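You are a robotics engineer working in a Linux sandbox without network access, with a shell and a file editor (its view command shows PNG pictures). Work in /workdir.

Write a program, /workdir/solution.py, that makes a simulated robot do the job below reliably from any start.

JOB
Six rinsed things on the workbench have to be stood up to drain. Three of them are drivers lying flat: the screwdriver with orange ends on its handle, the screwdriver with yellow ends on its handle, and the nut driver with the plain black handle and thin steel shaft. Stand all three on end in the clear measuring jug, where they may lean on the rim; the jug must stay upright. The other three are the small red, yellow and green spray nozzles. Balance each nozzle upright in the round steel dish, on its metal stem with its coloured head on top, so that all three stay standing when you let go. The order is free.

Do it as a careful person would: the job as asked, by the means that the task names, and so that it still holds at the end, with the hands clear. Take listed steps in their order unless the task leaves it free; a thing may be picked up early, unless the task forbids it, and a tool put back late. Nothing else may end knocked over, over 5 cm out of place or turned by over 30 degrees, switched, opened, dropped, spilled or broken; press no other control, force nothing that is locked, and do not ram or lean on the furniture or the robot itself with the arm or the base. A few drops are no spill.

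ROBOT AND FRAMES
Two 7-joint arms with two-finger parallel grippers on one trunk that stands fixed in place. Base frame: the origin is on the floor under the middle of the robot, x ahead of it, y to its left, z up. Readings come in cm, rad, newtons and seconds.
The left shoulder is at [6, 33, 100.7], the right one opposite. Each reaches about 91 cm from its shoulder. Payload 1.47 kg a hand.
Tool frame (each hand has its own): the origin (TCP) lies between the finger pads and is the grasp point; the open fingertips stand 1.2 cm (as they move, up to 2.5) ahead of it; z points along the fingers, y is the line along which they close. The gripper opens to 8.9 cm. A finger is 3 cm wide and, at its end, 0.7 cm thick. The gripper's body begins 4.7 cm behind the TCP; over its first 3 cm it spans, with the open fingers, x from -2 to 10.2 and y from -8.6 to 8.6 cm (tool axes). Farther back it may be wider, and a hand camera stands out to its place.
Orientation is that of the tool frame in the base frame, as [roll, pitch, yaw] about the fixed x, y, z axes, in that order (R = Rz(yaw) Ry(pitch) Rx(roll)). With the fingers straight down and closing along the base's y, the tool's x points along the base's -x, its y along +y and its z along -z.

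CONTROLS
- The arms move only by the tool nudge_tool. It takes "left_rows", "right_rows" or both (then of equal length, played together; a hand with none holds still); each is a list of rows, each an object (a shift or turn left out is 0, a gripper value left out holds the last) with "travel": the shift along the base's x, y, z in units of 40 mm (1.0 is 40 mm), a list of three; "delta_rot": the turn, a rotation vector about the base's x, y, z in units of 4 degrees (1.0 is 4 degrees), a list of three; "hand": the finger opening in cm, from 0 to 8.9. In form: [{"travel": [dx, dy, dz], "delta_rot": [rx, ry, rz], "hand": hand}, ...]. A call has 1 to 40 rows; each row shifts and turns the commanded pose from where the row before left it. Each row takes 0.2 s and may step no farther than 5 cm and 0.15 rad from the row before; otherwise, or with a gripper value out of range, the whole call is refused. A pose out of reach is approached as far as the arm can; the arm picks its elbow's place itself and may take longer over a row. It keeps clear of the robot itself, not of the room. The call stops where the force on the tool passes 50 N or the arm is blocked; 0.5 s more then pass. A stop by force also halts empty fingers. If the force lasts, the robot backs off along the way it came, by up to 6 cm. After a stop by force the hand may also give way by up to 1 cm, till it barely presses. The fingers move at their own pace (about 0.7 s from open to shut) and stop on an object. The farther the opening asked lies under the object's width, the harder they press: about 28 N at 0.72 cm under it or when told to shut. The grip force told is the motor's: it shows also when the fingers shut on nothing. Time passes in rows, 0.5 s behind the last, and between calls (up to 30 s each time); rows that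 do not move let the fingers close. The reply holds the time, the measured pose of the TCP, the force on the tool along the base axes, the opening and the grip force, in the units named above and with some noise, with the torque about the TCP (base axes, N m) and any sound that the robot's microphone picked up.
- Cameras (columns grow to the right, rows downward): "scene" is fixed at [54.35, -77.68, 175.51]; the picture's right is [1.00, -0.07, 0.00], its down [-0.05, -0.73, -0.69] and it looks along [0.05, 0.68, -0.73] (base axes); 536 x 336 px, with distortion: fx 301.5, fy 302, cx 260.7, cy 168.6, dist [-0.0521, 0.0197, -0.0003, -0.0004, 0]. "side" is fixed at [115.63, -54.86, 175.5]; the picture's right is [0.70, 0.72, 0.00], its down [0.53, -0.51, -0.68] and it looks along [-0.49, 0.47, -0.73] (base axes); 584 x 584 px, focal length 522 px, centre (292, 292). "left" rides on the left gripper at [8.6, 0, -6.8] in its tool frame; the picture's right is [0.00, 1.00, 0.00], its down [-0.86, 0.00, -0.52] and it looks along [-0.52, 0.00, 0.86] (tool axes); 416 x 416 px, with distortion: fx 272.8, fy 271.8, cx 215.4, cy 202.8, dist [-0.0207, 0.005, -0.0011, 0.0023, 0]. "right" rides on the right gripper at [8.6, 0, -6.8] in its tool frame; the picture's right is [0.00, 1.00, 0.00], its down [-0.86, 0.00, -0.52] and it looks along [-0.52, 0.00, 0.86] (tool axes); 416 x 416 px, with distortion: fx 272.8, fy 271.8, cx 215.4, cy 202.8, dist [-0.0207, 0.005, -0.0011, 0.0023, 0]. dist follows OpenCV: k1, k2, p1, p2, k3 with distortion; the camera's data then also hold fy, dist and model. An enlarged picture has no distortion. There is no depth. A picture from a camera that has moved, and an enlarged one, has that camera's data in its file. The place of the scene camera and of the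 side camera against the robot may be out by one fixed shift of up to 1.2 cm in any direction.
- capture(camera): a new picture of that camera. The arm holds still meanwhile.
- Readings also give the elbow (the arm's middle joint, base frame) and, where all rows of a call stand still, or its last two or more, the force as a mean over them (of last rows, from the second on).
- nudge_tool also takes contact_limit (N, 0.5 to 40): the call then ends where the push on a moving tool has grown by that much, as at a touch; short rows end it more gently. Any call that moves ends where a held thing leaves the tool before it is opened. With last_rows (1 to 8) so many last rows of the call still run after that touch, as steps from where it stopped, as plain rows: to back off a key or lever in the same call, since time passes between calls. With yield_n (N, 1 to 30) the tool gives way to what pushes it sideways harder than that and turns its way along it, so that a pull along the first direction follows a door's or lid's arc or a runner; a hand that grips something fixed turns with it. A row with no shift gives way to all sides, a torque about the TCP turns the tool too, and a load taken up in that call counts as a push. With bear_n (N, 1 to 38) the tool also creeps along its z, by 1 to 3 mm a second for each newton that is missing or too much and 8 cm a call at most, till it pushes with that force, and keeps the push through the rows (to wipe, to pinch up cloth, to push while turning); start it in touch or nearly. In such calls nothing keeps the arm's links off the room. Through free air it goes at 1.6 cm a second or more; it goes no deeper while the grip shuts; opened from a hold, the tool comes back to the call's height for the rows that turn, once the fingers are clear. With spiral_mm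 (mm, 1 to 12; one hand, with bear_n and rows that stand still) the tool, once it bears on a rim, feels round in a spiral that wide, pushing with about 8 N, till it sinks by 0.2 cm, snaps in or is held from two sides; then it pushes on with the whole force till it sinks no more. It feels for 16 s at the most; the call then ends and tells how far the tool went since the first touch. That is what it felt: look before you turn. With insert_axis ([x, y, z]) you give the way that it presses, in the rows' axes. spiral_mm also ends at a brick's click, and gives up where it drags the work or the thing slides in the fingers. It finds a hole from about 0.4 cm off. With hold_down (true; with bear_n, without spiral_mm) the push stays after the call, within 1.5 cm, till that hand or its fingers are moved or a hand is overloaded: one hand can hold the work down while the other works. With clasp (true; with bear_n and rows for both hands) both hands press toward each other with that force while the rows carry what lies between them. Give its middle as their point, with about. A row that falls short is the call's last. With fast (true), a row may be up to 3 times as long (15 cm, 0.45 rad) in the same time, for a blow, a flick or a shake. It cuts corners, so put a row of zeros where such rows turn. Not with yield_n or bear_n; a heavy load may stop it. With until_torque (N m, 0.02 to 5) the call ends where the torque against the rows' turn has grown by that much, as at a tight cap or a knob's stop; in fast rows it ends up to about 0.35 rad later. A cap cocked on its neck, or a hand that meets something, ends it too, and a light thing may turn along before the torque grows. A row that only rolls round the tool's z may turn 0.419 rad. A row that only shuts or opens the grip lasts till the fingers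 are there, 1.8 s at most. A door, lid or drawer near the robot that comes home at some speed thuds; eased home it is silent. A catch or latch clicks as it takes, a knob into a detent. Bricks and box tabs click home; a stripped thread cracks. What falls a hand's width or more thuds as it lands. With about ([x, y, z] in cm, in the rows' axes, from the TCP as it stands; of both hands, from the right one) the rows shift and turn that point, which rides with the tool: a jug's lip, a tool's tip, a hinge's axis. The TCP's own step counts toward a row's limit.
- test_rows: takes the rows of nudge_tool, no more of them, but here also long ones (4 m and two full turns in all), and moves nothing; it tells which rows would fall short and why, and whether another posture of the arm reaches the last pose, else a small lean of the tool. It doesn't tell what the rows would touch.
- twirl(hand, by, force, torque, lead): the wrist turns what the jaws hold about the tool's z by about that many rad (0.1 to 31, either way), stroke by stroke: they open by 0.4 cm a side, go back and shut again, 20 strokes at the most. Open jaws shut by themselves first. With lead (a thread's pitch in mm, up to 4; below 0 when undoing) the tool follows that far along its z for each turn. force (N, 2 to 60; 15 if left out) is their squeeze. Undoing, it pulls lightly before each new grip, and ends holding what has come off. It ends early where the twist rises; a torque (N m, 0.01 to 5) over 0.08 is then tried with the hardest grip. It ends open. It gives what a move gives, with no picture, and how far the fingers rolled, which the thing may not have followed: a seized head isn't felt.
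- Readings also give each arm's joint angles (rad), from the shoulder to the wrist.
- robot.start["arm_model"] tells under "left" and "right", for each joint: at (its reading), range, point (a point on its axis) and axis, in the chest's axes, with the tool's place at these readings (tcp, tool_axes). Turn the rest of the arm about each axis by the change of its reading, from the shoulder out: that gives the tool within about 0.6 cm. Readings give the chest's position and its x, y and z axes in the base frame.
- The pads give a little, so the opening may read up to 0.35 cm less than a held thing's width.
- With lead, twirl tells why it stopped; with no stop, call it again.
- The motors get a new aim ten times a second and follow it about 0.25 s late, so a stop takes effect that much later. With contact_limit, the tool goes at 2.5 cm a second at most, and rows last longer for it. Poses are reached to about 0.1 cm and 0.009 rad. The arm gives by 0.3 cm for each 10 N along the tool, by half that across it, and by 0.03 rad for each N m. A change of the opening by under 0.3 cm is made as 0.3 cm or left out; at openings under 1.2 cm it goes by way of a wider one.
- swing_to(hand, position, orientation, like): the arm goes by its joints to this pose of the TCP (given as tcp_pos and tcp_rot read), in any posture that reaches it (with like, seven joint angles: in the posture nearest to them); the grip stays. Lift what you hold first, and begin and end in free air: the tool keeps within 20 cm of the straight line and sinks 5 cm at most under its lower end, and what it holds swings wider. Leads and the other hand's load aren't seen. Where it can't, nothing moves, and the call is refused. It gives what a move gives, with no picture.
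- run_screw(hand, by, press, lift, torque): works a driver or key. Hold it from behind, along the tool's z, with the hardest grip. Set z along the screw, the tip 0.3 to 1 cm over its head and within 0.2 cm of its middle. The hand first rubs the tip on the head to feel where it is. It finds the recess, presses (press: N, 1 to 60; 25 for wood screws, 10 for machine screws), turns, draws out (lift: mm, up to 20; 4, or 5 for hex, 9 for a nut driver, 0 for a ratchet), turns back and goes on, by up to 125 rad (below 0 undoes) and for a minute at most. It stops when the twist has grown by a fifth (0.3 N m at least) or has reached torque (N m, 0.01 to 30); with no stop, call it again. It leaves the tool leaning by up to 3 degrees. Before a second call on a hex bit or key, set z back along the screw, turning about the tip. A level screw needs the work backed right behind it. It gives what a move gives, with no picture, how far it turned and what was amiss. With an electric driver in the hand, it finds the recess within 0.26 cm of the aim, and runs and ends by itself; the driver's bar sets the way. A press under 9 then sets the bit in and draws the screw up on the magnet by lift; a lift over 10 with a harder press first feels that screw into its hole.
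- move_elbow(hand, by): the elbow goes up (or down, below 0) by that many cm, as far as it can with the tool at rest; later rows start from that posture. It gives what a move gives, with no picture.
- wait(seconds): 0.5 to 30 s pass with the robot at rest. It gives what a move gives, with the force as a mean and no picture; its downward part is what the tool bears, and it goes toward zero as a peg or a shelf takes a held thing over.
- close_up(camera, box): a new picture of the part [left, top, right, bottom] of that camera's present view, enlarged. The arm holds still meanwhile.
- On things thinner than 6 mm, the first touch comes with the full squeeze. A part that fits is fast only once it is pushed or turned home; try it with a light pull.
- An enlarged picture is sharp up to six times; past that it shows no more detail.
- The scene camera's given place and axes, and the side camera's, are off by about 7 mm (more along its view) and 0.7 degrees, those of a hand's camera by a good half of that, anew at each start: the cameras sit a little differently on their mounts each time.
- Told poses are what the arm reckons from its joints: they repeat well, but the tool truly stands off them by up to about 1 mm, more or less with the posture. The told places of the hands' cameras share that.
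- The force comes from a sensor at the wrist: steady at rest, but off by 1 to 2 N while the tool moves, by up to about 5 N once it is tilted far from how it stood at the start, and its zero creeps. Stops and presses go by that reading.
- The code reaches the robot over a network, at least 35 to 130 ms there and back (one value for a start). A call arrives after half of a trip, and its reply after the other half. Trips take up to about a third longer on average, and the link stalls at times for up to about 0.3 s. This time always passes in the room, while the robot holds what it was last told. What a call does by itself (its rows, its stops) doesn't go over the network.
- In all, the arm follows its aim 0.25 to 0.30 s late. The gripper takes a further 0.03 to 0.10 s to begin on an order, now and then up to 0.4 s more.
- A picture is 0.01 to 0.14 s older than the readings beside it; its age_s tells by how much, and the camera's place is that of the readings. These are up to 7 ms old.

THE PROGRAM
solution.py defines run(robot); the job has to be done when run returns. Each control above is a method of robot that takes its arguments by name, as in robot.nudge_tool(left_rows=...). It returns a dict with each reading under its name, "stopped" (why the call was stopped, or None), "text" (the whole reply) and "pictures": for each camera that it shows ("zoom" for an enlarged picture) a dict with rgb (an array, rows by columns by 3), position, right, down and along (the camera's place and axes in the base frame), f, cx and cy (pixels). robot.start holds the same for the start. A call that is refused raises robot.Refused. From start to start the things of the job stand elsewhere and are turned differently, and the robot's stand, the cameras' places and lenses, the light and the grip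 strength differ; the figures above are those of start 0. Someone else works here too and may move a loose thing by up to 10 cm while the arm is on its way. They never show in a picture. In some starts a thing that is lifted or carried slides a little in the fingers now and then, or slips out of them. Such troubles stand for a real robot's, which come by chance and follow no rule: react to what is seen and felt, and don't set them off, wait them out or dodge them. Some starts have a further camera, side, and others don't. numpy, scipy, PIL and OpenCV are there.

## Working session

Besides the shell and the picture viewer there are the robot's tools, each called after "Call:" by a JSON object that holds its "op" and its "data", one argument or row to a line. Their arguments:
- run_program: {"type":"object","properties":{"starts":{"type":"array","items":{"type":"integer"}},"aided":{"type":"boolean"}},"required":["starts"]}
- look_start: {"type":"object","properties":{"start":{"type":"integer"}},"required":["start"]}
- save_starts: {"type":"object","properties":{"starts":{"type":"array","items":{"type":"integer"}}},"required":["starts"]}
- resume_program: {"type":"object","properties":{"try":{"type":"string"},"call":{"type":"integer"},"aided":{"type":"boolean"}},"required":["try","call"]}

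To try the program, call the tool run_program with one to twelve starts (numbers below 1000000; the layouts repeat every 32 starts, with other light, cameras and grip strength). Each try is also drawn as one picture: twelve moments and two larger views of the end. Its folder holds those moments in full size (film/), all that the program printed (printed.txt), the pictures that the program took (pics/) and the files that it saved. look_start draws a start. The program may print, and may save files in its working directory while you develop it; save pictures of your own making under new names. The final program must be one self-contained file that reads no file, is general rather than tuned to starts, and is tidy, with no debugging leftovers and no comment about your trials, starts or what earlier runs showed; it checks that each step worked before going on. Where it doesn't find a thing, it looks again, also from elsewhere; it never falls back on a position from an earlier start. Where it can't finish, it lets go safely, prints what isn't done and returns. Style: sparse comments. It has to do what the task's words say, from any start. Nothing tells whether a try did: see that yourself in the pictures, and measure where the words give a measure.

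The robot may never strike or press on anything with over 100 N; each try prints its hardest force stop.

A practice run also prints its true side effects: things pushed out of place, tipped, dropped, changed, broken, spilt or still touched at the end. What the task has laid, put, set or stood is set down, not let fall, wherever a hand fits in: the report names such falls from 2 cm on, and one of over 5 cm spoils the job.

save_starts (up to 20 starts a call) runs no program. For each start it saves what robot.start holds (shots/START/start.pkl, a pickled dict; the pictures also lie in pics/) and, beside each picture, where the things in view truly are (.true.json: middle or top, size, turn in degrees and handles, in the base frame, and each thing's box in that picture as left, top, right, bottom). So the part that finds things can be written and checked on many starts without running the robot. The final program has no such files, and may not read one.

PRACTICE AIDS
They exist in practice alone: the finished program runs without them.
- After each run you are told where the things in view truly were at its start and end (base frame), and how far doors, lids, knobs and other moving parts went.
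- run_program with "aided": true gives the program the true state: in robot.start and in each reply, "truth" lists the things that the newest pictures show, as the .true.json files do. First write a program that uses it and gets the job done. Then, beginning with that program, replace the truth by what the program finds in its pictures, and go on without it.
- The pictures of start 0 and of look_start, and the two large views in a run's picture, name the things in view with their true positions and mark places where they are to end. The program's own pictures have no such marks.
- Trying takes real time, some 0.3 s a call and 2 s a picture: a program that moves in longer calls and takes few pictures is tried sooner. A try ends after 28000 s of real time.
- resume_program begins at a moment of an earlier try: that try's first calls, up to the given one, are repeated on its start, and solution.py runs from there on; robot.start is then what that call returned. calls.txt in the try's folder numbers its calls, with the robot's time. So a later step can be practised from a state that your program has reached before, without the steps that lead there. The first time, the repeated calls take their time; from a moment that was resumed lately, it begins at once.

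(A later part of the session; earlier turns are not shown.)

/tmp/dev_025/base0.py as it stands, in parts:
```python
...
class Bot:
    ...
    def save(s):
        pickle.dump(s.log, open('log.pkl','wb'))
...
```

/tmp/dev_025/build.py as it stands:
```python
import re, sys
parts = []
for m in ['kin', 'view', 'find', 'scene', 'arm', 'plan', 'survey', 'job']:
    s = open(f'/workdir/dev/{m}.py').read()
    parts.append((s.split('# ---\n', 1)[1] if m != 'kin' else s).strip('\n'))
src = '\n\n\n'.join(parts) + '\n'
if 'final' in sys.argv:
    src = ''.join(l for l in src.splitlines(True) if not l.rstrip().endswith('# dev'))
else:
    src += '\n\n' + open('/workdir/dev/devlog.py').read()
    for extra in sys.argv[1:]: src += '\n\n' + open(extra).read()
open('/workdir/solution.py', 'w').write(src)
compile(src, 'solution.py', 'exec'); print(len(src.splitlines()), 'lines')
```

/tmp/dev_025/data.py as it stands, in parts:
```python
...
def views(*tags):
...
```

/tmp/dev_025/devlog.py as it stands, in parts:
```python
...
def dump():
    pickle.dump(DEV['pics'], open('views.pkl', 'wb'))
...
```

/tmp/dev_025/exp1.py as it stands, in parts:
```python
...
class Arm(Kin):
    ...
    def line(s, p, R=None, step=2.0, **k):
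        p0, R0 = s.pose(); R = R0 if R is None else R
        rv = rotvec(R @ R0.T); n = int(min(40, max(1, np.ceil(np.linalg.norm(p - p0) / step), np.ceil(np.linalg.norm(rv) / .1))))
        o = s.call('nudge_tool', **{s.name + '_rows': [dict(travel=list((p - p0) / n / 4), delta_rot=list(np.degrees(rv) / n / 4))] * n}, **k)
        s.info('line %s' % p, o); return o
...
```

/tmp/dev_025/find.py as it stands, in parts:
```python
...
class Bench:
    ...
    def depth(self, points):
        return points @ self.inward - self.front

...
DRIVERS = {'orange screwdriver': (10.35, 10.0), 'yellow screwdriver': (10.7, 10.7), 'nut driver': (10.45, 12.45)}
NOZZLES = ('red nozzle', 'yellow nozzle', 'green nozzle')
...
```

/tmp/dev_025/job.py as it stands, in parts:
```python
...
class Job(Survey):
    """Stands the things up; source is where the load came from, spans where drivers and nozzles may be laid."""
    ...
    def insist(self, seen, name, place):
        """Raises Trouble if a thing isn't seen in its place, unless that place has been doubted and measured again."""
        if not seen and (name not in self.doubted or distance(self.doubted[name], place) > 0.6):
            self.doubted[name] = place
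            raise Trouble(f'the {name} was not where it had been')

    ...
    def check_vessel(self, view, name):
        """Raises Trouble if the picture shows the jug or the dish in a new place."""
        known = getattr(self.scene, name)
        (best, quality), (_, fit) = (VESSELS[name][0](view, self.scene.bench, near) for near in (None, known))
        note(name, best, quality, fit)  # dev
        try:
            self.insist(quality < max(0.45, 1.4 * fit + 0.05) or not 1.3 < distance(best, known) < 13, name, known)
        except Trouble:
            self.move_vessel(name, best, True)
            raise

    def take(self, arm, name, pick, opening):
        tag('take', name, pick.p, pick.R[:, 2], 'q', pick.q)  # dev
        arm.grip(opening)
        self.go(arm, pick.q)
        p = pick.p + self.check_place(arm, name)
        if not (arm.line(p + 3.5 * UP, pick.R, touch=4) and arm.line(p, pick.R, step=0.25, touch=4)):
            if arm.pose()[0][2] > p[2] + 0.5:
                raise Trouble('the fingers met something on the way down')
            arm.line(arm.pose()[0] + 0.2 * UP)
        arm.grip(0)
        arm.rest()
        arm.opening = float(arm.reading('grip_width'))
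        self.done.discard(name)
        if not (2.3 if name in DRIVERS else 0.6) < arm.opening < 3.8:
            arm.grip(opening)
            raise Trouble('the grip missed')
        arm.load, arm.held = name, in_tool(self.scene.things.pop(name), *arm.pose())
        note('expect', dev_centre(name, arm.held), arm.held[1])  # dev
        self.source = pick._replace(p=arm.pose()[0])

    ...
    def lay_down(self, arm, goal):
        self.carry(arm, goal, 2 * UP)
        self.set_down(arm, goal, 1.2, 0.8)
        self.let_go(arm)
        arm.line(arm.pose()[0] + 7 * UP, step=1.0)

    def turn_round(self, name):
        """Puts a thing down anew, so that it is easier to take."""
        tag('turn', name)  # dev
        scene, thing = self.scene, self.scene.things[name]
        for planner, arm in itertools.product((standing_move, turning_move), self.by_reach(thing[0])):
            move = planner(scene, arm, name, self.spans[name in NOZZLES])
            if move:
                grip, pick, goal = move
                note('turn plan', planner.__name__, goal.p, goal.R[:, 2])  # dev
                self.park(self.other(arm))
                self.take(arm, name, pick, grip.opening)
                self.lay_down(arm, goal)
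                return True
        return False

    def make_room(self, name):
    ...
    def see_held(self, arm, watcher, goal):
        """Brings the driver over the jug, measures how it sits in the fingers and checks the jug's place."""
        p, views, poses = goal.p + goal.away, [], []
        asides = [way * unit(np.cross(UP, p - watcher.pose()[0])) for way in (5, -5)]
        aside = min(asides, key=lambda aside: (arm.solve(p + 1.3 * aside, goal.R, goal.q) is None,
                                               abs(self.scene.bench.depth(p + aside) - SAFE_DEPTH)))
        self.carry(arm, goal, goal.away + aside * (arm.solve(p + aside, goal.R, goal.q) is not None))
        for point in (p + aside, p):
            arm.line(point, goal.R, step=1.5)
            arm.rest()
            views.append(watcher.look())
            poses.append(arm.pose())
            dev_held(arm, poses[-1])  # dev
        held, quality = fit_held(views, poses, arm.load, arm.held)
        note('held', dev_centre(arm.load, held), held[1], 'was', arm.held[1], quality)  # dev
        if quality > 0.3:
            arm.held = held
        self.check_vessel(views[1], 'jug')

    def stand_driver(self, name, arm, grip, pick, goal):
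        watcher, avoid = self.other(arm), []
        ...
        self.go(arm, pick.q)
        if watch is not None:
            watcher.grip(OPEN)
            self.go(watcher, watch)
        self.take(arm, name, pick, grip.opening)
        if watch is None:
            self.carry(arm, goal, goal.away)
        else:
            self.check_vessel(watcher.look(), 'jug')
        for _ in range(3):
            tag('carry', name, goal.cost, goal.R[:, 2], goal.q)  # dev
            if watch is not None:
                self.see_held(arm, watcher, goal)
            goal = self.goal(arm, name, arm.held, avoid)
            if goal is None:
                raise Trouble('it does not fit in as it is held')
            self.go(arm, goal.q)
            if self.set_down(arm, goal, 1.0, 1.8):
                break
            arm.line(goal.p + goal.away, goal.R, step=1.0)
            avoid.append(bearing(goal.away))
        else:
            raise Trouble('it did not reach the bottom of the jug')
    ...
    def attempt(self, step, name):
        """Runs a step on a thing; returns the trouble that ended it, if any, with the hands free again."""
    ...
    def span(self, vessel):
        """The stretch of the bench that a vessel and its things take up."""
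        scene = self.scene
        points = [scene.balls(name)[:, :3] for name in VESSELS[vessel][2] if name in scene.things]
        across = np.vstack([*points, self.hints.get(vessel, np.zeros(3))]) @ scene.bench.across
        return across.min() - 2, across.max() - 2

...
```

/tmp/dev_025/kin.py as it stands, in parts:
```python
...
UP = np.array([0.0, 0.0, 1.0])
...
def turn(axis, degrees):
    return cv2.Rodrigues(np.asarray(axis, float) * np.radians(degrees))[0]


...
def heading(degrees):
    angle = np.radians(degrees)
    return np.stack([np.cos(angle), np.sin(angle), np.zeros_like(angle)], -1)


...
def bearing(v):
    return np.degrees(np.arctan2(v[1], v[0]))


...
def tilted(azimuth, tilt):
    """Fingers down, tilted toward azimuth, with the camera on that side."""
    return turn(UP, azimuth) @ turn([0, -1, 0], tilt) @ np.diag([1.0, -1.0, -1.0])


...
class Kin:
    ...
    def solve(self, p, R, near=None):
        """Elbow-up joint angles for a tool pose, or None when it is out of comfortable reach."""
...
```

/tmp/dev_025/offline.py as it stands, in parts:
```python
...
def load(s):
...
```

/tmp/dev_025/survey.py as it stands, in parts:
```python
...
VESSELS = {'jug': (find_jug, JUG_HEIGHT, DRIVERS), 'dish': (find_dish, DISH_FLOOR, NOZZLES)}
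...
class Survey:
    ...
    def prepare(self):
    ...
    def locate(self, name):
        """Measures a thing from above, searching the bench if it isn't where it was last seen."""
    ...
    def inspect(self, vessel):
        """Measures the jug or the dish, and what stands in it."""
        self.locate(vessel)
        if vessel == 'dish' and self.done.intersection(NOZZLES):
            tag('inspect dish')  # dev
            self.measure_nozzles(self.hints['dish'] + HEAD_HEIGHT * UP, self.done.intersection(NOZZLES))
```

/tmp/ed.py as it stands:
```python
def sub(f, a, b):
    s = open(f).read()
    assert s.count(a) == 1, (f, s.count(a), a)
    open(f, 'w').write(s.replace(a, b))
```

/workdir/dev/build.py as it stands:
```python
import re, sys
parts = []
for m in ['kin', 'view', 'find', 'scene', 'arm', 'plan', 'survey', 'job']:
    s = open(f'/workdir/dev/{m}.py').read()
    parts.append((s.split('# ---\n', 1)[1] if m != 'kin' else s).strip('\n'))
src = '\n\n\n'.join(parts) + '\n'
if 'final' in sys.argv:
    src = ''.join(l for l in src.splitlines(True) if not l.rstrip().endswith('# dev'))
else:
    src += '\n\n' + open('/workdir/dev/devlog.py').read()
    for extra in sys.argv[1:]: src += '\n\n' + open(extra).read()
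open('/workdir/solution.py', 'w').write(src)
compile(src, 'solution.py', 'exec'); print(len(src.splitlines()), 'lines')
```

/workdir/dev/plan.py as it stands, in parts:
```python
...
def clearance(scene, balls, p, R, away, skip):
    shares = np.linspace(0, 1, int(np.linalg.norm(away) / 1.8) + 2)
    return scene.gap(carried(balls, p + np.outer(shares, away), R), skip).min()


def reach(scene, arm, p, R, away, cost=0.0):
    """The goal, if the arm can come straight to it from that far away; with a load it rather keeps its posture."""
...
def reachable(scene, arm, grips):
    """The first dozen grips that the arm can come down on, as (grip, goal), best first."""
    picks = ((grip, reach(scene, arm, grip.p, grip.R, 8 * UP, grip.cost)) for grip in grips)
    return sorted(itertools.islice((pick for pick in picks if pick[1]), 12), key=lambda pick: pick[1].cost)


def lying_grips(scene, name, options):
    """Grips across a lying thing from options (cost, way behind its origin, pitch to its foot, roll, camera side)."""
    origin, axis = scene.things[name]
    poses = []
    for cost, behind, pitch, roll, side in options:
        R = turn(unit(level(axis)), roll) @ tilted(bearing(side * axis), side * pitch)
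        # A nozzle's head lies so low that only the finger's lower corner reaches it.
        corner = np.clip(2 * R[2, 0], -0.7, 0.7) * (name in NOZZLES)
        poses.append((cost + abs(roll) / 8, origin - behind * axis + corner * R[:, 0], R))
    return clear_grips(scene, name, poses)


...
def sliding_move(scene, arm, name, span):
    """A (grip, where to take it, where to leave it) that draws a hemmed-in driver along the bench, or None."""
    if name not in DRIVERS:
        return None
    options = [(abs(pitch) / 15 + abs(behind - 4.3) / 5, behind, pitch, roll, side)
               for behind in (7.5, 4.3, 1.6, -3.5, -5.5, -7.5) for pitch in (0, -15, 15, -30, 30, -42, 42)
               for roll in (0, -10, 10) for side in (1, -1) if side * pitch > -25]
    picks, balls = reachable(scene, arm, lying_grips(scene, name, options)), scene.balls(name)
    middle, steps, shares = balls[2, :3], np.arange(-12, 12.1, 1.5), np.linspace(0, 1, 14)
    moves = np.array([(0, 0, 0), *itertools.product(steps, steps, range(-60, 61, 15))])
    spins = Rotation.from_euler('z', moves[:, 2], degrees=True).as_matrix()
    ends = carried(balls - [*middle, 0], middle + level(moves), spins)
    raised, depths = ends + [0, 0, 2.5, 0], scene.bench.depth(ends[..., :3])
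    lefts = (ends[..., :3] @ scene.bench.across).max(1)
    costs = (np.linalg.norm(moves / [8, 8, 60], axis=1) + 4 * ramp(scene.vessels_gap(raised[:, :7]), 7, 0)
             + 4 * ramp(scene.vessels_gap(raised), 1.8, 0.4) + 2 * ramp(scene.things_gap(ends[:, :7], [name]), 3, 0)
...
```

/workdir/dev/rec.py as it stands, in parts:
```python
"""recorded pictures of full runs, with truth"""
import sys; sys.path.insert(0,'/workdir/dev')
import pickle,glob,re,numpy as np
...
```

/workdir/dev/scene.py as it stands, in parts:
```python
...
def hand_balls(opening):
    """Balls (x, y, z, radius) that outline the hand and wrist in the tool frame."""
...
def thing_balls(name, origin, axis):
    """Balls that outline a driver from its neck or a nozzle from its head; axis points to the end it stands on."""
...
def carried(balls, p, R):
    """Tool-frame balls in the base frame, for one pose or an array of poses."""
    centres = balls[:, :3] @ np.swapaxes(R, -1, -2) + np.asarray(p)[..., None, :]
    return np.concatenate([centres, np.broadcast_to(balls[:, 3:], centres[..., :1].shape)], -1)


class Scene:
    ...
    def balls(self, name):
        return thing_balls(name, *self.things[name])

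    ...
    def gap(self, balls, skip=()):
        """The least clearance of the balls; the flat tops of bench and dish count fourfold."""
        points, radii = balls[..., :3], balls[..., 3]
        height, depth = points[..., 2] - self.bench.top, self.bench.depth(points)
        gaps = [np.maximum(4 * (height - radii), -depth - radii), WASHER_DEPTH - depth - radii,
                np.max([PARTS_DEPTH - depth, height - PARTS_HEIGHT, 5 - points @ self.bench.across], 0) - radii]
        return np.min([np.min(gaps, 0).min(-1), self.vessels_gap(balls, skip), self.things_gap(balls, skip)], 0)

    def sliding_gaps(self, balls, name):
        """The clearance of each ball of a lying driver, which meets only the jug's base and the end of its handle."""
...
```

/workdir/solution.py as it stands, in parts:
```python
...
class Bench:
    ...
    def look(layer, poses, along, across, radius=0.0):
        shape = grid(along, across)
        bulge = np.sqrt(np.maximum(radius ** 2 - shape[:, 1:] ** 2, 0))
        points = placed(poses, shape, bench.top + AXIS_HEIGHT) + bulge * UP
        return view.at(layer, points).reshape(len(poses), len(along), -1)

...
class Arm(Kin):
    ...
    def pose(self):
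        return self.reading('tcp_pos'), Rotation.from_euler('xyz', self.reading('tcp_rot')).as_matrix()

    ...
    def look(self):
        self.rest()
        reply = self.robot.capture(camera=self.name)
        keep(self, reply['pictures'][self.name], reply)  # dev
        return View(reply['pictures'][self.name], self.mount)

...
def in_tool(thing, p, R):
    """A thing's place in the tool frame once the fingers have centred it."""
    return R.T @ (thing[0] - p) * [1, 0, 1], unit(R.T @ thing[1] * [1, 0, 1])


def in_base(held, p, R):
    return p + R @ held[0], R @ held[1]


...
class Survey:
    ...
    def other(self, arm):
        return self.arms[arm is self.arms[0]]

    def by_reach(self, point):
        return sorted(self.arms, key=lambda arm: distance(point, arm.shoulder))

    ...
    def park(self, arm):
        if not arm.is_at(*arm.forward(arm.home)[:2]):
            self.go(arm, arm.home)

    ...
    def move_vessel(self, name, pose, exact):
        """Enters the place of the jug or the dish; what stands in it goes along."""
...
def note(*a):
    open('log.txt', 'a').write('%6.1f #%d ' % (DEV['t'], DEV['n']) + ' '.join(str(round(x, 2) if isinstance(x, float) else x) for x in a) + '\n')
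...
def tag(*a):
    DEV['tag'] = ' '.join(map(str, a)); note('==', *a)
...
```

```bash
cd /workdir/dev; cat > /tmp/draw.py <<'E'
import sys; sys.path.insert(0,'/workdir/dev')
from offline import *
from PIL import Image
S=pickle.load(open('/tmp/still_move.pkl','rb'))+pickle.load(open('/tmp/still_slip.pkl','rb'))
ims=[]
for s,n,things,why in S[:24]:
    J=load(s); sc=J.scene; sc.things={n:things[n]}; b=sc.bench; c=np.r_[sc.jug[:2],0]@b.across
    im=np.full((210,280,3),255,np.uint8); k=6
    def px(p): p=np.r_[p[:2],0]; return int(140-(p@b.across-c)*k), int(190-b.depth(p)*k)
    cv2.line(im,(0,190),(280,190),(0,0,0)); cv2.line(im,(0,190-25*k),(280,190-25*k),(200,0,0))
    for o,r in ((0,6.1),(0,4.7),(-5.5,1.8),(7.3,1.3),(9,1.3)): cv2.circle(im,px(sc.jug[:2]+o*heading(sc.jug[2])[:2]),int(r*k),(0,0,255))
    cv2.circle(im,px(sc.dish),int(7.5*k),(0,150,0))
    for x in sc.balls(n): cv2.circle(im,px(x),max(1,int(x[3]*k)),(255,100,0),-1)
    options = [(0, behind, pitch, roll, side) for behind in (7.5, 4.3, 1.6, -3.5, -5.5, -7.5) for pitch in (0, -15, 15, -30, 30, -42, 42) for roll in (0, -10, 10) for side in (1, -1) if side * pitch > -25]
    g=lying_grips(sc,n,options)
    cv2.putText(im,'%d f%.0f c%.0f g%d r%d'%(s,b.front,c,len(g),sum(len(reachable(sc,a,g)) for a in J.arms)),(2,14),0,0.5,(0,0,0)); ims.append(im)
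while len(ims)%6: ims.append(ims[0]*0)
Image.fromarray(np.vstack([np.hstack(ims[i:i+6]) for i in range(0,len(ims),6)])).save('/tmp/a.png')
E
python /tmp/draw.py
```

```text
(no output)
```

View /tmp/a.png

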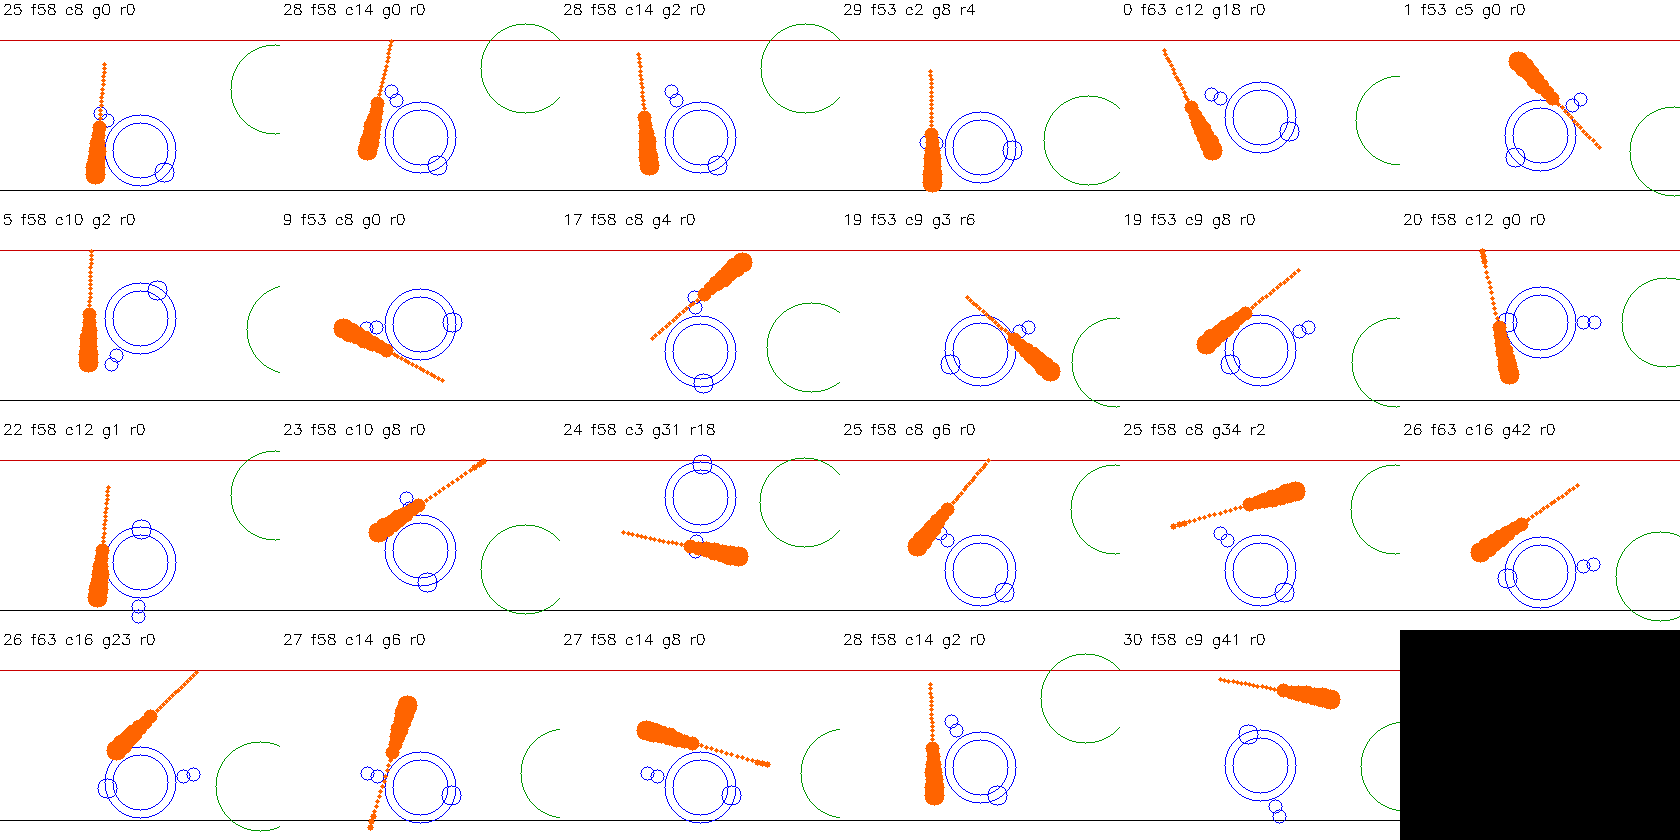

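```bash
cd /workdir/dev; cat > /tmp/e1.py <<'E'
import sys; sys.path.insert(0,'/tmp')
from ed import sub
sub('plan.py',"""        # A nozzle's head lies so low that only the finger's lower corner reaches it.
        corner = np.clip(2 * R[2, 0], -0.7, 0.7) * (name in NOZZLES)
""","""        # Only the finger's lower corner reaches a nozzle's head, or a driver when the hand leans far.
        corner = np.clip(2 * R[2, 0], -0.7, 0.7) * (name in NOZZLES or abs(pitch) > 35)
""")
sub('plan.py',"""    options = [(abs(pitch) / 15 + abs(behind - 4.3) / 5, behind, pitch, roll, side)
               for behind in (7.5, 4.3, 1.6, -3.5, -5.5, -7.5) for pitch in (0, -15, 15, -30, 30, -42, 42)
               for roll in (0, -10, 10) for side in (1, -1) if side * pitch > -25]
""","""    options = [(abs(tilt) / 20 + abs(behind - 4.3) / 5, behind, side * tilt, roll, side)
               for behind in (9, 7, 4.3, 1.6, -3.5, -5.5, -7.5) for tilt in (-18, 0, 15, 30, 45, 60, 72)
               for roll in (0, -9, 9, -17, 17) for side in (1, -1)]
""")
E
python /tmp/e1.py; python /tmp/mc2.py move > /tmp/mc1.txt 2>&1 & python /tmp/mc2.py slip > /tmp/mc2.txt 2>&1; wait; grep -v under /tmp/mc1.txt | cut -c1-250;  tail -1 /tmp/mc1.txt; grep -v ' ok' /tmp/mc2.txt | head -30; python /tmp/draw.py
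```

```text
move 1 ora vessel ok1 ['b-5 o3.2 d9.1 y0'] 1s
move 2 nut far ok1 ['b5 o5.2 d12.9 y0'] 2s
move 2 nut far ok1 ['b8 o5.2 d14.8 y0'] 2s
move 17 ora vessel ok1 ['b-5 o3.2 d6.0 y0'] 1s
move 19 ora vessel ok1 ['b-4 o3.2 d4.4 y15'] 1s
move 19 ora vessel ok1 ['b-6 o3.2 d3.7 y15'] 1s
move 25 ora vessel stuck [] 2s
move 26 ora vessel ok1 ['b-3 o2.0 d5.9 y15'] 1s
move 26 ora vessel ok1 ['b-3 o3.2 d2.6 y30'] 1s
move 26 ora vessel ok1 ['b-3 o2.0 d5.8 y15'] 1s
move 26 ora vessel ok1 ['b-6 o2.0 d2.4 y30'] 1s
move 28 ora vessel ok1 ['b-5 o2.0 d6.0 y0'] 1s
move 28 ora vessel stuck [] 2s
move 28 ora vessel ok1 ['b-7 o2.0 d6.0 y0'] 1s
move 29 ora vessel stuck ['b-6 o3.2 d4.1 y15'] 5s
Counter({('move', 'under', 'ok1'): 20, ('move', 'vessel', 'ok1'): 10, ('move', 'vessel', 'stuck'): 3, ('move', 'far', 'ok1'): 2})
slip 1 yel vessel stuck [] 2s
slip 17 yel vessel stuck [] 1s
slip 19 yel vessel stuck [] 1s
slip 23 nut vessel stuck [] 1s
slip 24 yel under stuck [] 8s
slip 25 nut vessel stuck ['b-9 o2.0 d4.7 y15'] 5s
slip 26 ora vessel stuck [] 3s
slip 28 ora vessel stuck [] 2s
slip 30 ora far stuck [] 3s
Counter({('slip', 'vessel', 'ok1'): 33, ('slip', 'under', 'ok1'): 26, ('slip', 'vessel', 'stuck'): 7, ('slip', 'under', 'ok0'): 1, ('slip', 'under', 'ok2'): 1, ('slip', 'under', 'stuck'): 1, ('slip', 'far', 'stuck'): 1})
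```

View /tmp/a.png

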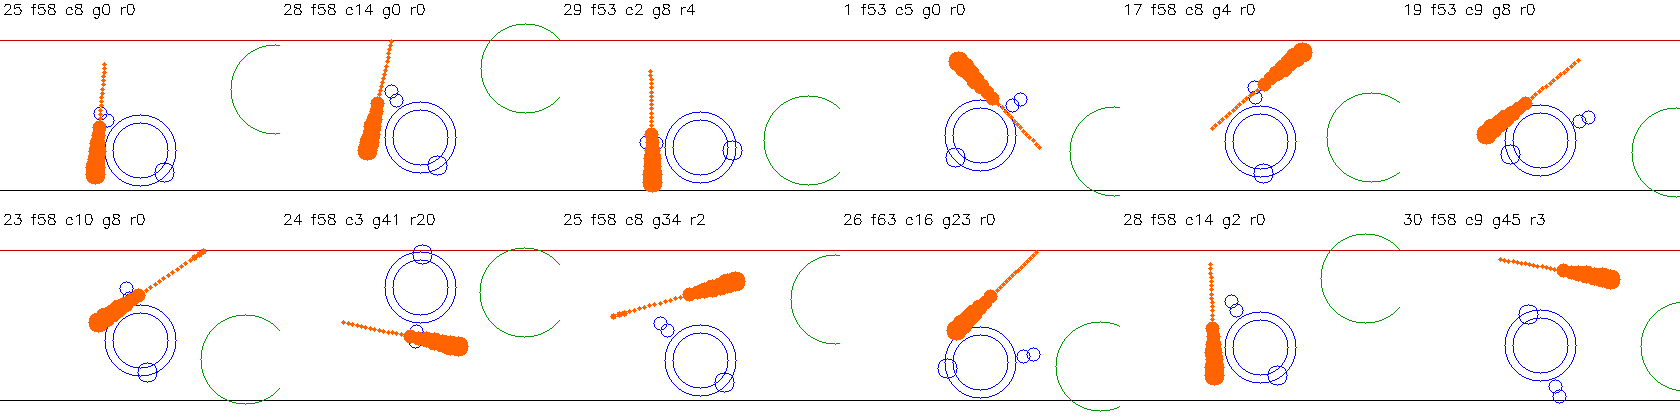

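```bash
cd /workdir/dev; cat > /tmp/t.py <<'E'
import sys; sys.path.insert(0,'/workdir/dev')
from offline import *
S=pickle.load(open('/tmp/still_move.pkl','rb'))+pickle.load(open('/tmp/still_slip.pkl','rb'))
for s,n,things,why in [S[i] for i in (0,1,10,11,8)]:
    J=load(s); sc=J.scene; sc.things={n:things[n]}
    options = [(abs(tilt) / 20 + abs(behind - 4.3) / 5, behind, side * tilt, roll, side)
               for behind in (9, 7, 4.3, 1.6, -3.5, -5.5, -7.5) for tilt in (-18, 0, 15, 30, 45, 60, 72)
               for roll in (0, -9, 9, -17, 17) for side in (1, -1)]
    G=lying_grips(sc,n,options); print(s,len(G),[len(reachable(sc,a,G)) for a in J.arms])
    for g in G[:4]: print('   ',g.p,g.R[:,2],g.opening,[a.solve(g.p,g.R) for a in J.arms])
    o,ax=things[n]
    for tilt in (45,60,72):
        R=tilted(bearing(ax),tilt); p=o-9*ax; p=p-2.0*R[:,2]+0.5*UP
        B=carried(hand_balls(4.4),p,R); g=sc.gap(B[:,None],[n]); print('  tilt',tilt,g.min(),hand_balls(4.4)[g.argmin()],[a.solve(p,R) for a in J.arms])
E
python /tmp/t.py | cut -c1-200
```

```text
25 2 [0, 0]
    [76.95 14.63 89.38] [-0.03 -0.29 -0.96] 3.2 [None, None]
    [76.94 14.57 89.2 ] [-0.03 -0.29 -0.96] 2.0 [None, None]
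  tilt 45 -0.6966104199760395 [1.5  2.95 2.35 0.  ] [array([ 0.3 ,  0.18, -0.07,  2.21, -1.84,  0.09,  1.95]), array([ 1.04,  0.7 , -0.23,  1.49, -0.85,  0.67,  1.59])]
  tilt 60 -0.5295217347642112 [1.5  2.95 2.35 0.  ] [array([ 0.35,  0.15, -0.  ,  2.3 , -2.55,  0.41,  2.72]), array([ 1.12,  0.71, -0.26,  1.55, -1.28,  0.72,  2.01])]
  tilt 72 -0.3546490890387952 [1.5  2.95 2.35 0.  ] [array([ 0.43,  0.17, -0.03,  2.43, -2.69,  0.75,  2.91]), array([ 1.17,  0.76, -0.27,  1.58, -1.55,  0.87,  2.28])]
28 0 [0, 0]
  tilt 45 -0.3678647064436742 [1.5  3.6  1.05 0.  ] [array([ 0.03,  0.24,  0.07,  2.4 , -0.26, -0.29,  0.15]), None]
  tilt 60 -0.20803858495110994 [1.5  2.95 2.35 0.  ] [array([ 0.11,  0.39,  0.  ,  2.48, -0.13, -0.78,  0.04]), array([ 1.11,  1.21, -0.34,  0.74, -0.82,  1.  ,  1.66])]
  tilt 72 -0.07589582187304877 [1.5  2.95 2.35 0.  ] [array([ 0.12,  0.58,  0.  ,  2.46, -0.1 , -1.15,  0.01]), array([ 1.18,  1.24, -0.4 ,  0.79, -1.03,  1.01,  1.86])]
28 2 [0, 0]
    [78.44 23.13 89.38] [ 0.01 -0.29 -0.96] 3.2 [None, None]
    [78.44 23.08 89.2 ] [ 0.01 -0.29 -0.96] 2.0 [None, None]
  tilt 45 -0.3342287700122508 [1.5  2.95 2.35 0.  ] [array([ 0.19,  0.17, -0.08,  2.22, -1.84,  0.1 ,  1.95]), array([ 1.06,  0.87, -0.25,  1.22, -0.69,  0.66,  1.38])]
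  tilt 60 -0.18823719808022243 [1.5  2.95 2.35 0.  ] [array([ 0.24,  0.15, -0.01,  2.31, -2.53,  0.41,  2.71]), array([ 1.15,  0.87, -0.34,  1.32, -1.15,  0.61,  1.85])]
  tilt 72 -0.03386635916880909 [1.5  2.95 2.35 0.  ] [array([ 0.32,  0.17, -0.03,  2.43, -2.68,  0.75,  2.9 ]), array([ 1.2 ,  0.91, -0.35,  1.35, -1.48,  0.72,  2.18])]
30 81 [0, 8]
    [78.16 -2.34 88.8 ] [ 0.  0. -1.] 5.2 [None, None]
    [78.16 -2.34 88.8 ] [ 0.  0. -1.] 5.2 [None, None]
    [78.51 -0.37 88.8 ] [ 0.  0. -1.] 5.2 [None, None]
    [78.51 -0.37 88.8 ] [ 0.  0. -1.] 5.2 [None, None]
  tilt 45 1.390471609096124 [-4.2  0.  -9.   1.9] [None, array([ 0.11,  1.05,  0.24,  0.89,  0.63,  1.  , -1.49])]
  tilt 60 -0.42253734555259226 [ -4.2   0.  -11.    1.9] [None, array([ 0.01,  1.05,  0.32,  1.02,  0.92,  0.95, -1.78])]
  tilt 72 -1.7810017212608837 [-4.2  0.  -9.   1.9] [None, array([-0.06,  1.1 ,  0.37,  1.04,  1.13,  1.  , -1.98])]
25 68 [9, 0]
    [77.16  4.06 88.8 ] [ 0.  0. -1.] 5.2 [None, None]
    [77.16  4.06 88.8 ] [ 0.  0. -1.] 5.2 [None, None]
    [77.82  1.73 89.1 ] [-0.07  0.25 -0.97] 5.2 [None, None]
    [77.28  3.66 89.1 ] [-0.07  0.25 -0.97] 5.2 [None, None]
  tilt 45 -0.8493990604877695 [  0.    0.  -24.7   5. ] [None, None]
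  tilt 60 -2.004612626261377 [  0.    0.  -24.7   5. ] [None, None]
  tilt 72 -2.622722027660785 [  0.    0.  -24.7   5. ] [None, None]
```

```bash
cd /workdir/dev; cat > /tmp/e1.py <<'E'
import sys; sys.path.insert(0,'/tmp')
from ed import sub
sub('job.py','''        """Raises Trouble if the picture shows the jug or the dish in a new place."""''',
'''        """Raises Trouble if the picture shows the jug or the dish in a new place; returns how well the old fits."""''')
sub('job.py','''            self.move_vessel(name, best, True)
            raise

    def take(self, arm, name, pick, opening):
''','''            self.move_vessel(name, best, True)
            raise
        return fit

    def close_on(self, arm, name, pick, opening):
''')
sub('job.py','''        self.done.discard(name)
        if not (2.3 if''','''        self.done.discard(name)

    def take(self, arm, name, pick, opening):
        self.close_on(arm, name, pick, opening)
        if not (2.3 if''')
sub('job.py','''    def turn_round(self, name):
        """Puts a thing down anew, so that it is easier to take."""
        tag('turn', name)  # dev
        scene, thing = self.scene, self.scene.things[name]
        for planner, arm in itertools.product((standing_move, turning_move), self.by_reach(thing[0])):
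            move = planner(scene, arm, name, self.spans[name in NOZZLES])
            if move:
                grip, pick, goal = move
                note('turn plan', planner.__name__, goal.p, goal.R[:, 2])  # dev
                self.park(self.other(arm))
                self.take(arm, name, pick, grip.opening)
                self.lay_down(arm, goal)
                return True
        return False
''','''    def lift_over(self, name, arm, grip, pick, goal):
        self.take(arm, name, pick, grip.opening)
        self.lay_down(arm, goal)

    def slide(self, name, arm, grip, pick, goal):
        self.close_on(arm, name, pick, grip.opening)
        held = in_tool(self.scene.things[name], *arm.pose())
        arm.line(arm.pose()[0] + 0.15 * UP)
        arm.line(goal.p + 0.15 * UP, goal.R, step=0.4, touch=8)
        self.scene.things[name] = in_base(held, *arm.pose())
        self.hints[name] = self.scene.things[name][0]
        arm.grip(grip.opening)
        arm.line(arm.pose()[0] + goal.away, step=1.0)

    def turn_round(self, name):
        """Puts a thing down anew, so that it is easier to take."""
        tag('turn', name)  # dev
        ways = (standing_move, self.lift_over), (turning_move, self.lift_over), (sliding_move, self.slide)
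        for (planner, step), arm in itertools.product(ways, self.by_reach(self.scene.things[name][0])):
            if move := planner(self.scene, arm, name, self.spans[name in NOZZLES]):
                note('turn plan', planner.__name__, move[2].p, move[2].R[:, 2])  # dev
                self.park(self.other(arm))
                step(name, arm, *move)
                return True
        return False
''')
sub('job.py','''        """Brings the driver over the jug, measures how it sits in the fingers and checks the jug's place."""''',
'''        """Brings the driver over the jug and measures how it sits in the fingers; returns the last picture."""''')
sub('job.py','''        self.check_vessel(views[1], 'jug')

''','''        return views[1]

''')
sub('job.py','''        else:
            self.check_vessel(watcher.look(), 'jug')
        for _ in range(3):
            tag('carry', name, goal.cost, goal.R[:, 2], goal.q)  # dev
            if watch is not None:
                self.see_held(arm, watcher, goal)
''','''        else:
            before = self.check_vessel(watcher.look(), 'jug')
        for _ in range(3):
            tag('carry', name, goal.cost, goal.R[:, 2], goal.q)  # dev
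            if watch is not None:
                fit = self.check_vessel(self.see_held(arm, watcher, goal), 'jug')
                self.insist(fit > before - 0.3, 'jug', self.scene.jug)
''')
E
python /tmp/e1.py; python build.py; awk 'length>120 && !/# dev/' ../solution.py | head -5; cat exp3.py; head -c 1500 /workdir/runs/025_start160/calls.txt; sed -n '44,60p' /workdir/runs/025_start160/calls.txt | cut -c1-150
```

```text
1869 lines
    open('log.txt', 'a').write('%6.1f #%d ' % (DEV['t'], DEV['n']) + ' '.join(str(round(x, 2) if isinstance(x, float) else x) for x in a) + '\n')
DEVNAME = {'orange screwdriver': 'cross screwdriver', 'yellow screwdriver': 'flat screwdriver', 'nut driver': 'nut driver'}
        if any(a.load and t['name'] == DEVNAME.get(a.load, 'spray nozzle') and np.linalg.norm(c - a.pose()[0]) < (12 if a.load in DRIVERS else 4) for a in DEV['arms'].values()):
        note(' ', arm.name[0], control[:5], arm.reading('tcp_pos'), 'w', arm.reading('grip_width'), 'g', arm.reading('gripper_force'), 'F', arm.reading('contact_force'), 'T', np.round(100 * arm.reading('torque'), 1), reply['stopped'] or '', [l for l in reply['text'].split('\n') if 'sound' in l or 'heard' in l] or '')
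    DEV['pics'].append(dict(n=DEV['n'], tag=DEV['tag'], hand=arm.name, pic=picture, mount=arm.mount, pose=arm.pose(), w=arm.opening, truth=reply.get('truth')))
def drop(job, name, over_dish):
    job.inspect('dish'); job.locate(name)
    _, arm, grip, pick, goal = job.plan(name)
    job.park(job.other(arm))
    job.take(arm, name, pick, grip.opening)
    if over_dish:
        job.go(arm, goal.q)
    p, R = arm.pose()
    arm.line(p - 2 * UP, turn(R[:, 1], 20) @ R)
    tag('DROP', name)
    arm.grip(5)
    arm.rest(2)
    arm.line(arm.pose()[0] + 8 * UP)
def run(robot):
    job = Job(robot)
    try:
        job.prepare()
        job.spans = [job.span(v) for v in VESSELS]
        for name, over in zip(NOZZLES, (False, False, True)):
            job.attempt(lambda n: drop(job, n, over), name)
            for _ in range(3):
                if job.attempt(job.stand, name) is None and job.attempt(job.inspect, 'dish') is None and name in job.done: break
        for _ in range(3):
            for name in NOZZLES:
                if name not in job.done:
                    job.attempt(job.stand, name); job.attempt(job.inspect, 'dish')
        print(job.done)
    finally:
        dump()
1 5.9 s nudge_tool
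2 7.0 s wait
3 7.1 s capture
4 8.8 s wait
5 8.9 s capture
6 14.7 s nudge_tool
7 15.8 s wait
8 15.8 s capture
9 17.5 s wait
10 17.6 s capture
11 22.2 s nudge_tool
12 23.3 s wait
13 23.4 s capture
14 26.7 s nudge_tool
15 30.0 s nudge_tool
16 31.1 s wait
17 31.2 s capture
18 34.2 s nudge_tool
19 35.3 s wait
20 35.4 s capture
21 38.8 s nudge_tool
22 42.2 s nudge_tool
23 43.3 s wait
24 43.4 s capture
25 45.6 s nudge_tool
26 46.7 s wait
27 46.8 s capture
28 74.0 s nudge_tool
29 75.1 s wait
30 75.2 s capture
31 77.8 s nudge_tool
32 78.8 s wait
33 78.9 s capture
34 110.2 s nudge_tool
35 113.9 s nudge_tool
36 115.0 s wait
37 115.0 s capture
38 120.1 s nudge_tool
39 121.2 s wait
40 121.3 s capture
41 125.8 s nudge_tool
42 131.6 s nudge_tool
43 136.1 s nudge_tool
44 138.2 s nudge_tool
45 139.2 s wait
46 139.3 s capture
47 141.9 s nudge_tool
48 145.3 s nudge_tool
49 146.6 s nudge_tool
50 147.6 s wait
51 148.8 s nudge_tool
52 151.7 s nudge_tool
53 156.2 s nudge_tool
54 162.8 s nudge_tool
55 164.0 s nudge_tool
56 165.1 s wait
57 165.2 s capture
58 168.9 s nudge_tool
59 170.0 s wait
60 170.1 s capture
61 173.1 s nudge_tool
62 179.6 s nudge_tool
63 181.4 s nudge_tool
64 185.1 s nudge_tool
65 187.2 s nudge_tool
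66 189.2 s nudge_tool
67 190.3 s wait
68 190.4 s capture
69 193.1 s nudge_tool
70 196.5 s nudge_tool
71 197.7 s nudge_tool
72 198.8 s wait
73 199.9 s wait
74 200.0 s capture
75 202.4 s test_rows
76 211.2 s nudge_tool
77 214.4 s nudge_tool
78 215.2 s nudge_tool
79 21644 138.2 s nudge_tool
45 139.2 s wait
46 139.3 s capture
47 141.9 s nudge_tool
48 145.3 s nudge_tool
49 146.6 s nudge_tool
50 147.6 s wait
51 148.8 s nudge_tool
52 151.7 s nudge_tool
53 156.2 s nudge_tool
54 162.8 s nudge_tool
55 164.0 s nudge_tool
56 165.1 s wait
57 165.2 s capture
58 168.9 s nudge_tool
59 170.0 s wait
60 170.1 s capture
```

```bash
cd /workdir/dev; cat > exp4.py <<'E'
real_run = run
def forced(job, name, behind, tilt, roll, way):
    job.locate(name)
    sc = job.scene; o, ax = sc.things[name]
    for arm in job.by_reach(o):
        picks = reachable(sc, arm, lying_grips(sc, name, [(0, behind, side * tilt, r, side) for side in (1, -1) for r in (roll, -roll)]))
        for grip, pick in picks:
            for yaw, shift in ((15 * way, 2.0), (-15 * way, 2.0), (0, 1.5), (0, -1.5)):
                spin = turn(UP, yaw); mid = o - 4 * ax
                p = mid + shift * ax * way + spin @ (grip.p - mid); R = spin @ grip.R
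                end = thing_balls(name, p + spin @ (o - grip.p), spin @ ax)
                if sc.sliding_gaps(end, name).min() > 0.3 and sc.bench.depth(end[:7, :3]).min() > 1 and clearance(sc, hand_balls(grip.opening), p, R, 8 * UP, [name]) > 0.3:
                    goal = reach(sc, arm, p, R, 8 * UP)
                    if goal:
                        job.park(job.other(arm))
                        job.slide(name, arm, grip, pick, goal)
                        e = sc.things[name]; job.locate(name); m = sc.things[name]
                        print(name[:3], behind, tilt, roll, 'o', grip.opening, 'moved', (e[0] - o).round(1), yaw, 'miss', (m[0] - e[0]).round(1), round(bearing(m[1]) - bearing(e[1])))
                        return
    print(name[:3], behind, tilt, roll, 'no plan')
def run(robot):
    if robot.start['time'] > 1: return real_run(robot)
    job = Job(robot)
    try:
        job.prepare(); job.inspect('jug')
        job.spans = [job.span(v) for v in VESSELS]
        for name, tests in zip(DRIVERS, ([(-3.5, 0, 0), (9, 60, 0), (-7.5, 30, 9)], [(-5.5, 15, 17), (9, 72, 0), (-7.5, 45, 0)], [(-3.5, 30, 9), (7, 45, 9), (-7.5, 15, 0)])):
            for i, t in enumerate(tests):
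                job.attempt(lambda n: forced(job, n, *t, (1, -1)[i % 2]), name)
    finally:
        dump()
E
python build.py exp4.py
```

```text
1902 lines
```

Call:
{"op": "run_program", "data": {
  "starts": [166,167],
  "aided": true
}}

```text
start 166: the program ran to its end; ended at 250 s after 121 calls; force stops 0; side effects: none; picture: runs/026_start166/film.png
truly, at the start (base frame, cm): cross screwdriver middle [65.2, 28.7, 87.5], turned -180.0 degrees; measuring jug middle [66.2, 10.2, 93.2], turned 153.0 degrees; flat screwdriver middle [65.6, 44.7, 87.5], turned -169.0 degrees; nut driver middle [70.0, 36.0, 87.5], turned 0.0 degrees; spray nozzle middle [60.5, -33.2, 87.5], turned -106.0 degrees; steel parts dish middle [76.0, -13.0, 88.1], turned -114.0 degrees; spray nozzle middle [71.7, -27.8, 87.5], turned -115.0 degrees; spray nozzle middle [60.1, -17.7, 87.5], turned -4.0 degrees
truly, at the end (base frame, cm): cross screwdriver middle [70.2, 24.3, 87.5], turned -162.0 degrees; measuring jug middle [66.2, 10.2, 93.2], turned 153.0 degrees; flat screwdriver middle [65.1, 44.1, 87.5], turned -161.0 degrees; nut driver middle [70.0, 36.0, 87.5], turned 0.0 degrees; spray nozzle middle [60.5, -33.2, 87.5], turned -106.0 degrees; steel parts dish middle [76.0, -13.0, 88.1], turned -114.0 degrees; spray nozzle middle [71.7, -27.8, 87.5], turned -115.0 degrees; spray nozzle middle [60.1, -17.7, 87.5], turned -4.0 degrees; coupler sleeve middle [91.8, 31.8, 120.9], slid to -0.0 (shut 0.0, open 0.5); new valve middle [83.6, 34.8, 86.9], turned -59.0 degrees; new valve middle [83.6, 38.6, 86.9], turned -90.0 degrees; new valve middle [83.5, 30.8, 86.9], turned -28.0 degrees; brass valve cap middle [86.7, 36.4, 87.3], turned -73.0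 degrees; new valve middle [83.6, 26.6, 86.9], turned 3.0 degrees; brass valve cap middle [86.6, 32.4, 87.3], turned -56.0 degrees; brass valve cap middle [86.6, 40.2, 87.3], turned -90.0 degrees
truly, parts that move: on button slides from 0 (shut) to 4 (open) mm: -0 at the start, -0 to -0 on the way, -0 at the end; off button slides from 0 (shut) to 4 (open) mm: -0 at the start, -0 to -0 on the way, -0 at the end; wheel turns from 0 (shut) to 360 (open) degrees: -0 at the start, -0 to -0 on the way, -0 at the end; warning tag turns from 0 (shut) to 80 (open) degrees: -0 at the start, -0 to -0 on the way, -0 at the end; coupler sleeve slides from 0 (shut) to 5 (open) mm: -0 at the start, -0 to -0 on the way, -0 at the end; pressure knob turns from 0 (shut) to 330 (open) degrees: 0 at the start, 0 to 0 on the way, 0 at the end; torque setting grip turns from 0 (shut) to 300 (open) degrees: 0 at the start, 0 to 0 on the way, 0 at the end
ora -3.5 0 0 o 3.2 moved [-1.9 -1.1  0.3] 15 miss [ 0.1  0.  -0.3] -1
orange screwdriver: the orange screwdriver was not where it had been
ora -7.5 30 9 o 2.0 moved [-1.5 -1.5  0.2] 15 miss [ 8.3 -1.9 -0.2] -10
yel -5.5 15 17 o 2.0 moved [-1.  -0.9  0.2] 15 miss [ 0.5  0.3 -0.2] -3
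yel 9 72 0 no plan
yel -7.5 45 0 no plan
nut -3.5 30 9 no plan
nut 7 45 9 no plan
nut -7.5 15 0 no plan

start 167: the program ran to its end; ended at 377 s after 192 calls; force stops 0; side effects: none; picture: runs/026_start167/film.png
truly, at the start (base frame, cm): cross screwdriver middle [70.0, 19.0, 87.5], turned 0.0 degrees; measuring jug middle [66.5, 1.8, 93.2], turned -155.0 degrees; flat screwdriver middle [70.0, 25.0, 87.5], turned 0.0 degrees; nut driver middle [66.2, 40.3, 87.5], turned 66.0 degrees; spray nozzle middle [72.6, -28.1, 87.5], turned -113.0 degrees; steel parts dish middle [70.0, -17.0, 88.1], turned -90.0 degrees; spray nozzle middle [70.8, -56.6, 87.5], turned -150.0 degrees; spray nozzle middle [61.9, -29.9, 87.5], turned -35.0 degrees
truly, at the end (base frame, cm): cross screwdriver middle [71.9, 20.4, 87.5], turned 12.0 degrees; measuring jug middle [66.5, 1.8, 93.2], turned -155.0 degrees; flat screwdriver middle [70.4, 25.7, 87.5], turned 13.0 degrees; nut driver middle [66.1, 42.3, 87.5], turned 81.0 degrees; spray nozzle middle [72.6, -28.1, 87.5], turned -113.0 degrees; steel parts dish middle [70.0, -17.0, 88.1], turned -90.0 degrees; spray nozzle middle [70.8, -56.6, 87.5], turned -150.0 degrees; spray nozzle middle [61.9, -29.9, 87.5], turned -35.0 degrees; coupler sleeve middle [91.8, 26.8, 120.9], slid to -0.0 (shut 0.0, open 0.5); torque setting grip middle [74.9, 60.9, 87.4], turned to 0.0 degrees (shut 0.0, open 300.0); new valve middle [83.7, 33.6, 86.9], turned -90.0 degrees; ratchet wrench middle [83.6, 55.9, 87.4], turned -6.0 degrees; new valve middle [83.6, 29.8, 86.9], turned -59.0 degrees; brass valve cap middle [86.6, 35.2, 87.3], turned -90.0 degrees; brass valve cap middle [86.7, 31.4, 87.3], turned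 -73.0 degrees; new valve middle [83.6, 25.8, 86.9], turned -28.0 degrees
truly, parts that move: on button slides from 0 (shut) to 4 (open) mm: -0 at the start, -0 to -0 on the way, -0 at the end; off button slides from 0 (shut) to 4 (open) mm: -0 at the start, -0 to -0 on the way, -0 at the end; wheel turns from 0 (shut) to 360 (open) degrees: -0 at the start, -0 to -0 on the way, -0 at the end; coupler sleeve slides from 0 (shut) to 5 (open) mm: -0 at the start, -0 to -0 on the way, -0 at the end; warning tag turns from 0 (shut) to 80 (open) degrees: -0 at the start, -0 to -0 on the way, -0 at the end; pressure knob turns from 0 (shut) to 330 (open) degrees: 0 at the start, 0 to 0 on the way, 0 at the end; torque setting grip turns from 0 (shut) to 300 (open) degrees: 0 at the start, 0 to 0 on the way, 0 at the end; pliers handle turns from 0 (shut) to 24 (open) degrees: 16 at the start, 16 to 16 on the way, 16 at the end
ora -3.5 0 0 o 3.2 moved [-1.5 -0.   0.2] 0 miss [ 0.   0.1 -0.2] 0
ora 9 60 0 o 4.4 moved [1.5 0.1 0.3] 0 miss [-0.  -0.  -0.3] -1
ora -7.5 30 9 o 2.0 moved [1.8 1.  0.3] 15 miss [ 0.   0.1 -0.3] -2
yel -5.5 15 17 o 2.0 moved [1.9 0.9 0.1] 15 miss [ 0.   0.  -0.1] -1
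yel 9 72 0 no plan
yel -7.5 45 0 o 3.2 moved [-1.6 -0.2  0. ] 0 miss [ 0.1  0.  -0. ] 0
nut -3.5 30 9 o 2.0 moved [-0.2  2.2  0.2] 15 miss [-0.   0.  -0.2] 0
nut 7 45 9 o 4.4 moved [ 0.7 -2.3  0.3] -15 miss [-0.1 -0.1 -0.3] -1
nut -7.5 15 0 o 3.2 moved [-0.1  2.   0.1] 15 miss [-0.1  0.  -0.1] 0
```

Call:
{"op": "resume_program", "data": {
  "try": "025_start160",
  "call": 54,
  "aided": true
}}

```text
start 160: the program ran to its end; ended at 773 s after 294 calls; force stops 0; side effects: none; picture: runs/027_start160/film.png
truly, at the start (base frame, cm): cross screwdriver middle [75.0, 29.0, 87.5], turned 0.0 degrees; measuring jug middle [75.7, 13.7, 93.2], turned 65.0 degrees; flat screwdriver middle [75.0, 35.0, 87.5], turned 0.0 degrees; nut driver middle [65.9, 51.9, 87.5], turned 75.0 degrees; spray nozzle middle [72.4, -36.3, 87.5], turned -29.0 degrees; steel parts dish middle [74.6, -11.0, 88.1], turned 113.0 degrees; spray nozzle middle [80.3, -46.2, 87.5], turned 46.0 degrees; spray nozzle middle [79.4, -36.9, 87.5], turned 22.0 degrees
truly, at the end (base frame, cm): cross screwdriver middle [72.7, 10.6, 96.4], turned 51.0 degrees; measuring jug middle [75.7, 13.7, 93.2], turned 65.0 degrees; flat screwdriver middle [73.8, 15.9, 96.9], turned -78.0 degrees; nut driver middle [78.3, 11.2, 97.8], turned 163.0 degrees; spray nozzle middle [76.4, -12.9, 88.9], turned -68.0 degrees; steel parts dish middle [74.6, -11.0, 88.1], turned 113.0 degrees; spray nozzle middle [75.0, -8.3, 88.9], turned 134.0 degrees; spray nozzle middle [71.7, -11.9, 88.9], turned 42.0 degrees
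truly, parts that move: on button slides from 0 (shut) to 4 (open) mm: -0 at the start, -0 to -0 on the way, -0 at the end; off button slides from 0 (shut) to 4 (open) mm: -0 at the start, -0 to -0 on the way, -0 at the end; wheel turns from 0 (shut) to 360 (open) degrees: -0 at the start, -0 to -0 on the way, -0 at the end; warning tag turns from 0 (shut) to 80 (open) degrees: -0 at the start, -0 to -0 on the way, -0 at the end; coupler sleeve slides from 0 (shut) to 5 (open) mm: -0 at the start, -0 to -0 on the way, -0 at the end; pressure knob turns from 0 (shut) to 330 (open) degrees: 0 at the start, 0 to 0 on the way, 0 at the end; torque setting grip turns from 0 (shut) to 300 (open) degrees: 0 at the start, 0 to 0 on the way, 0 at the end; motor fan turns from 0 (shut) to 360 (open) degrees: 0 at the start, 0 to 0 on the way, 0 at the end
All six things stand.
```

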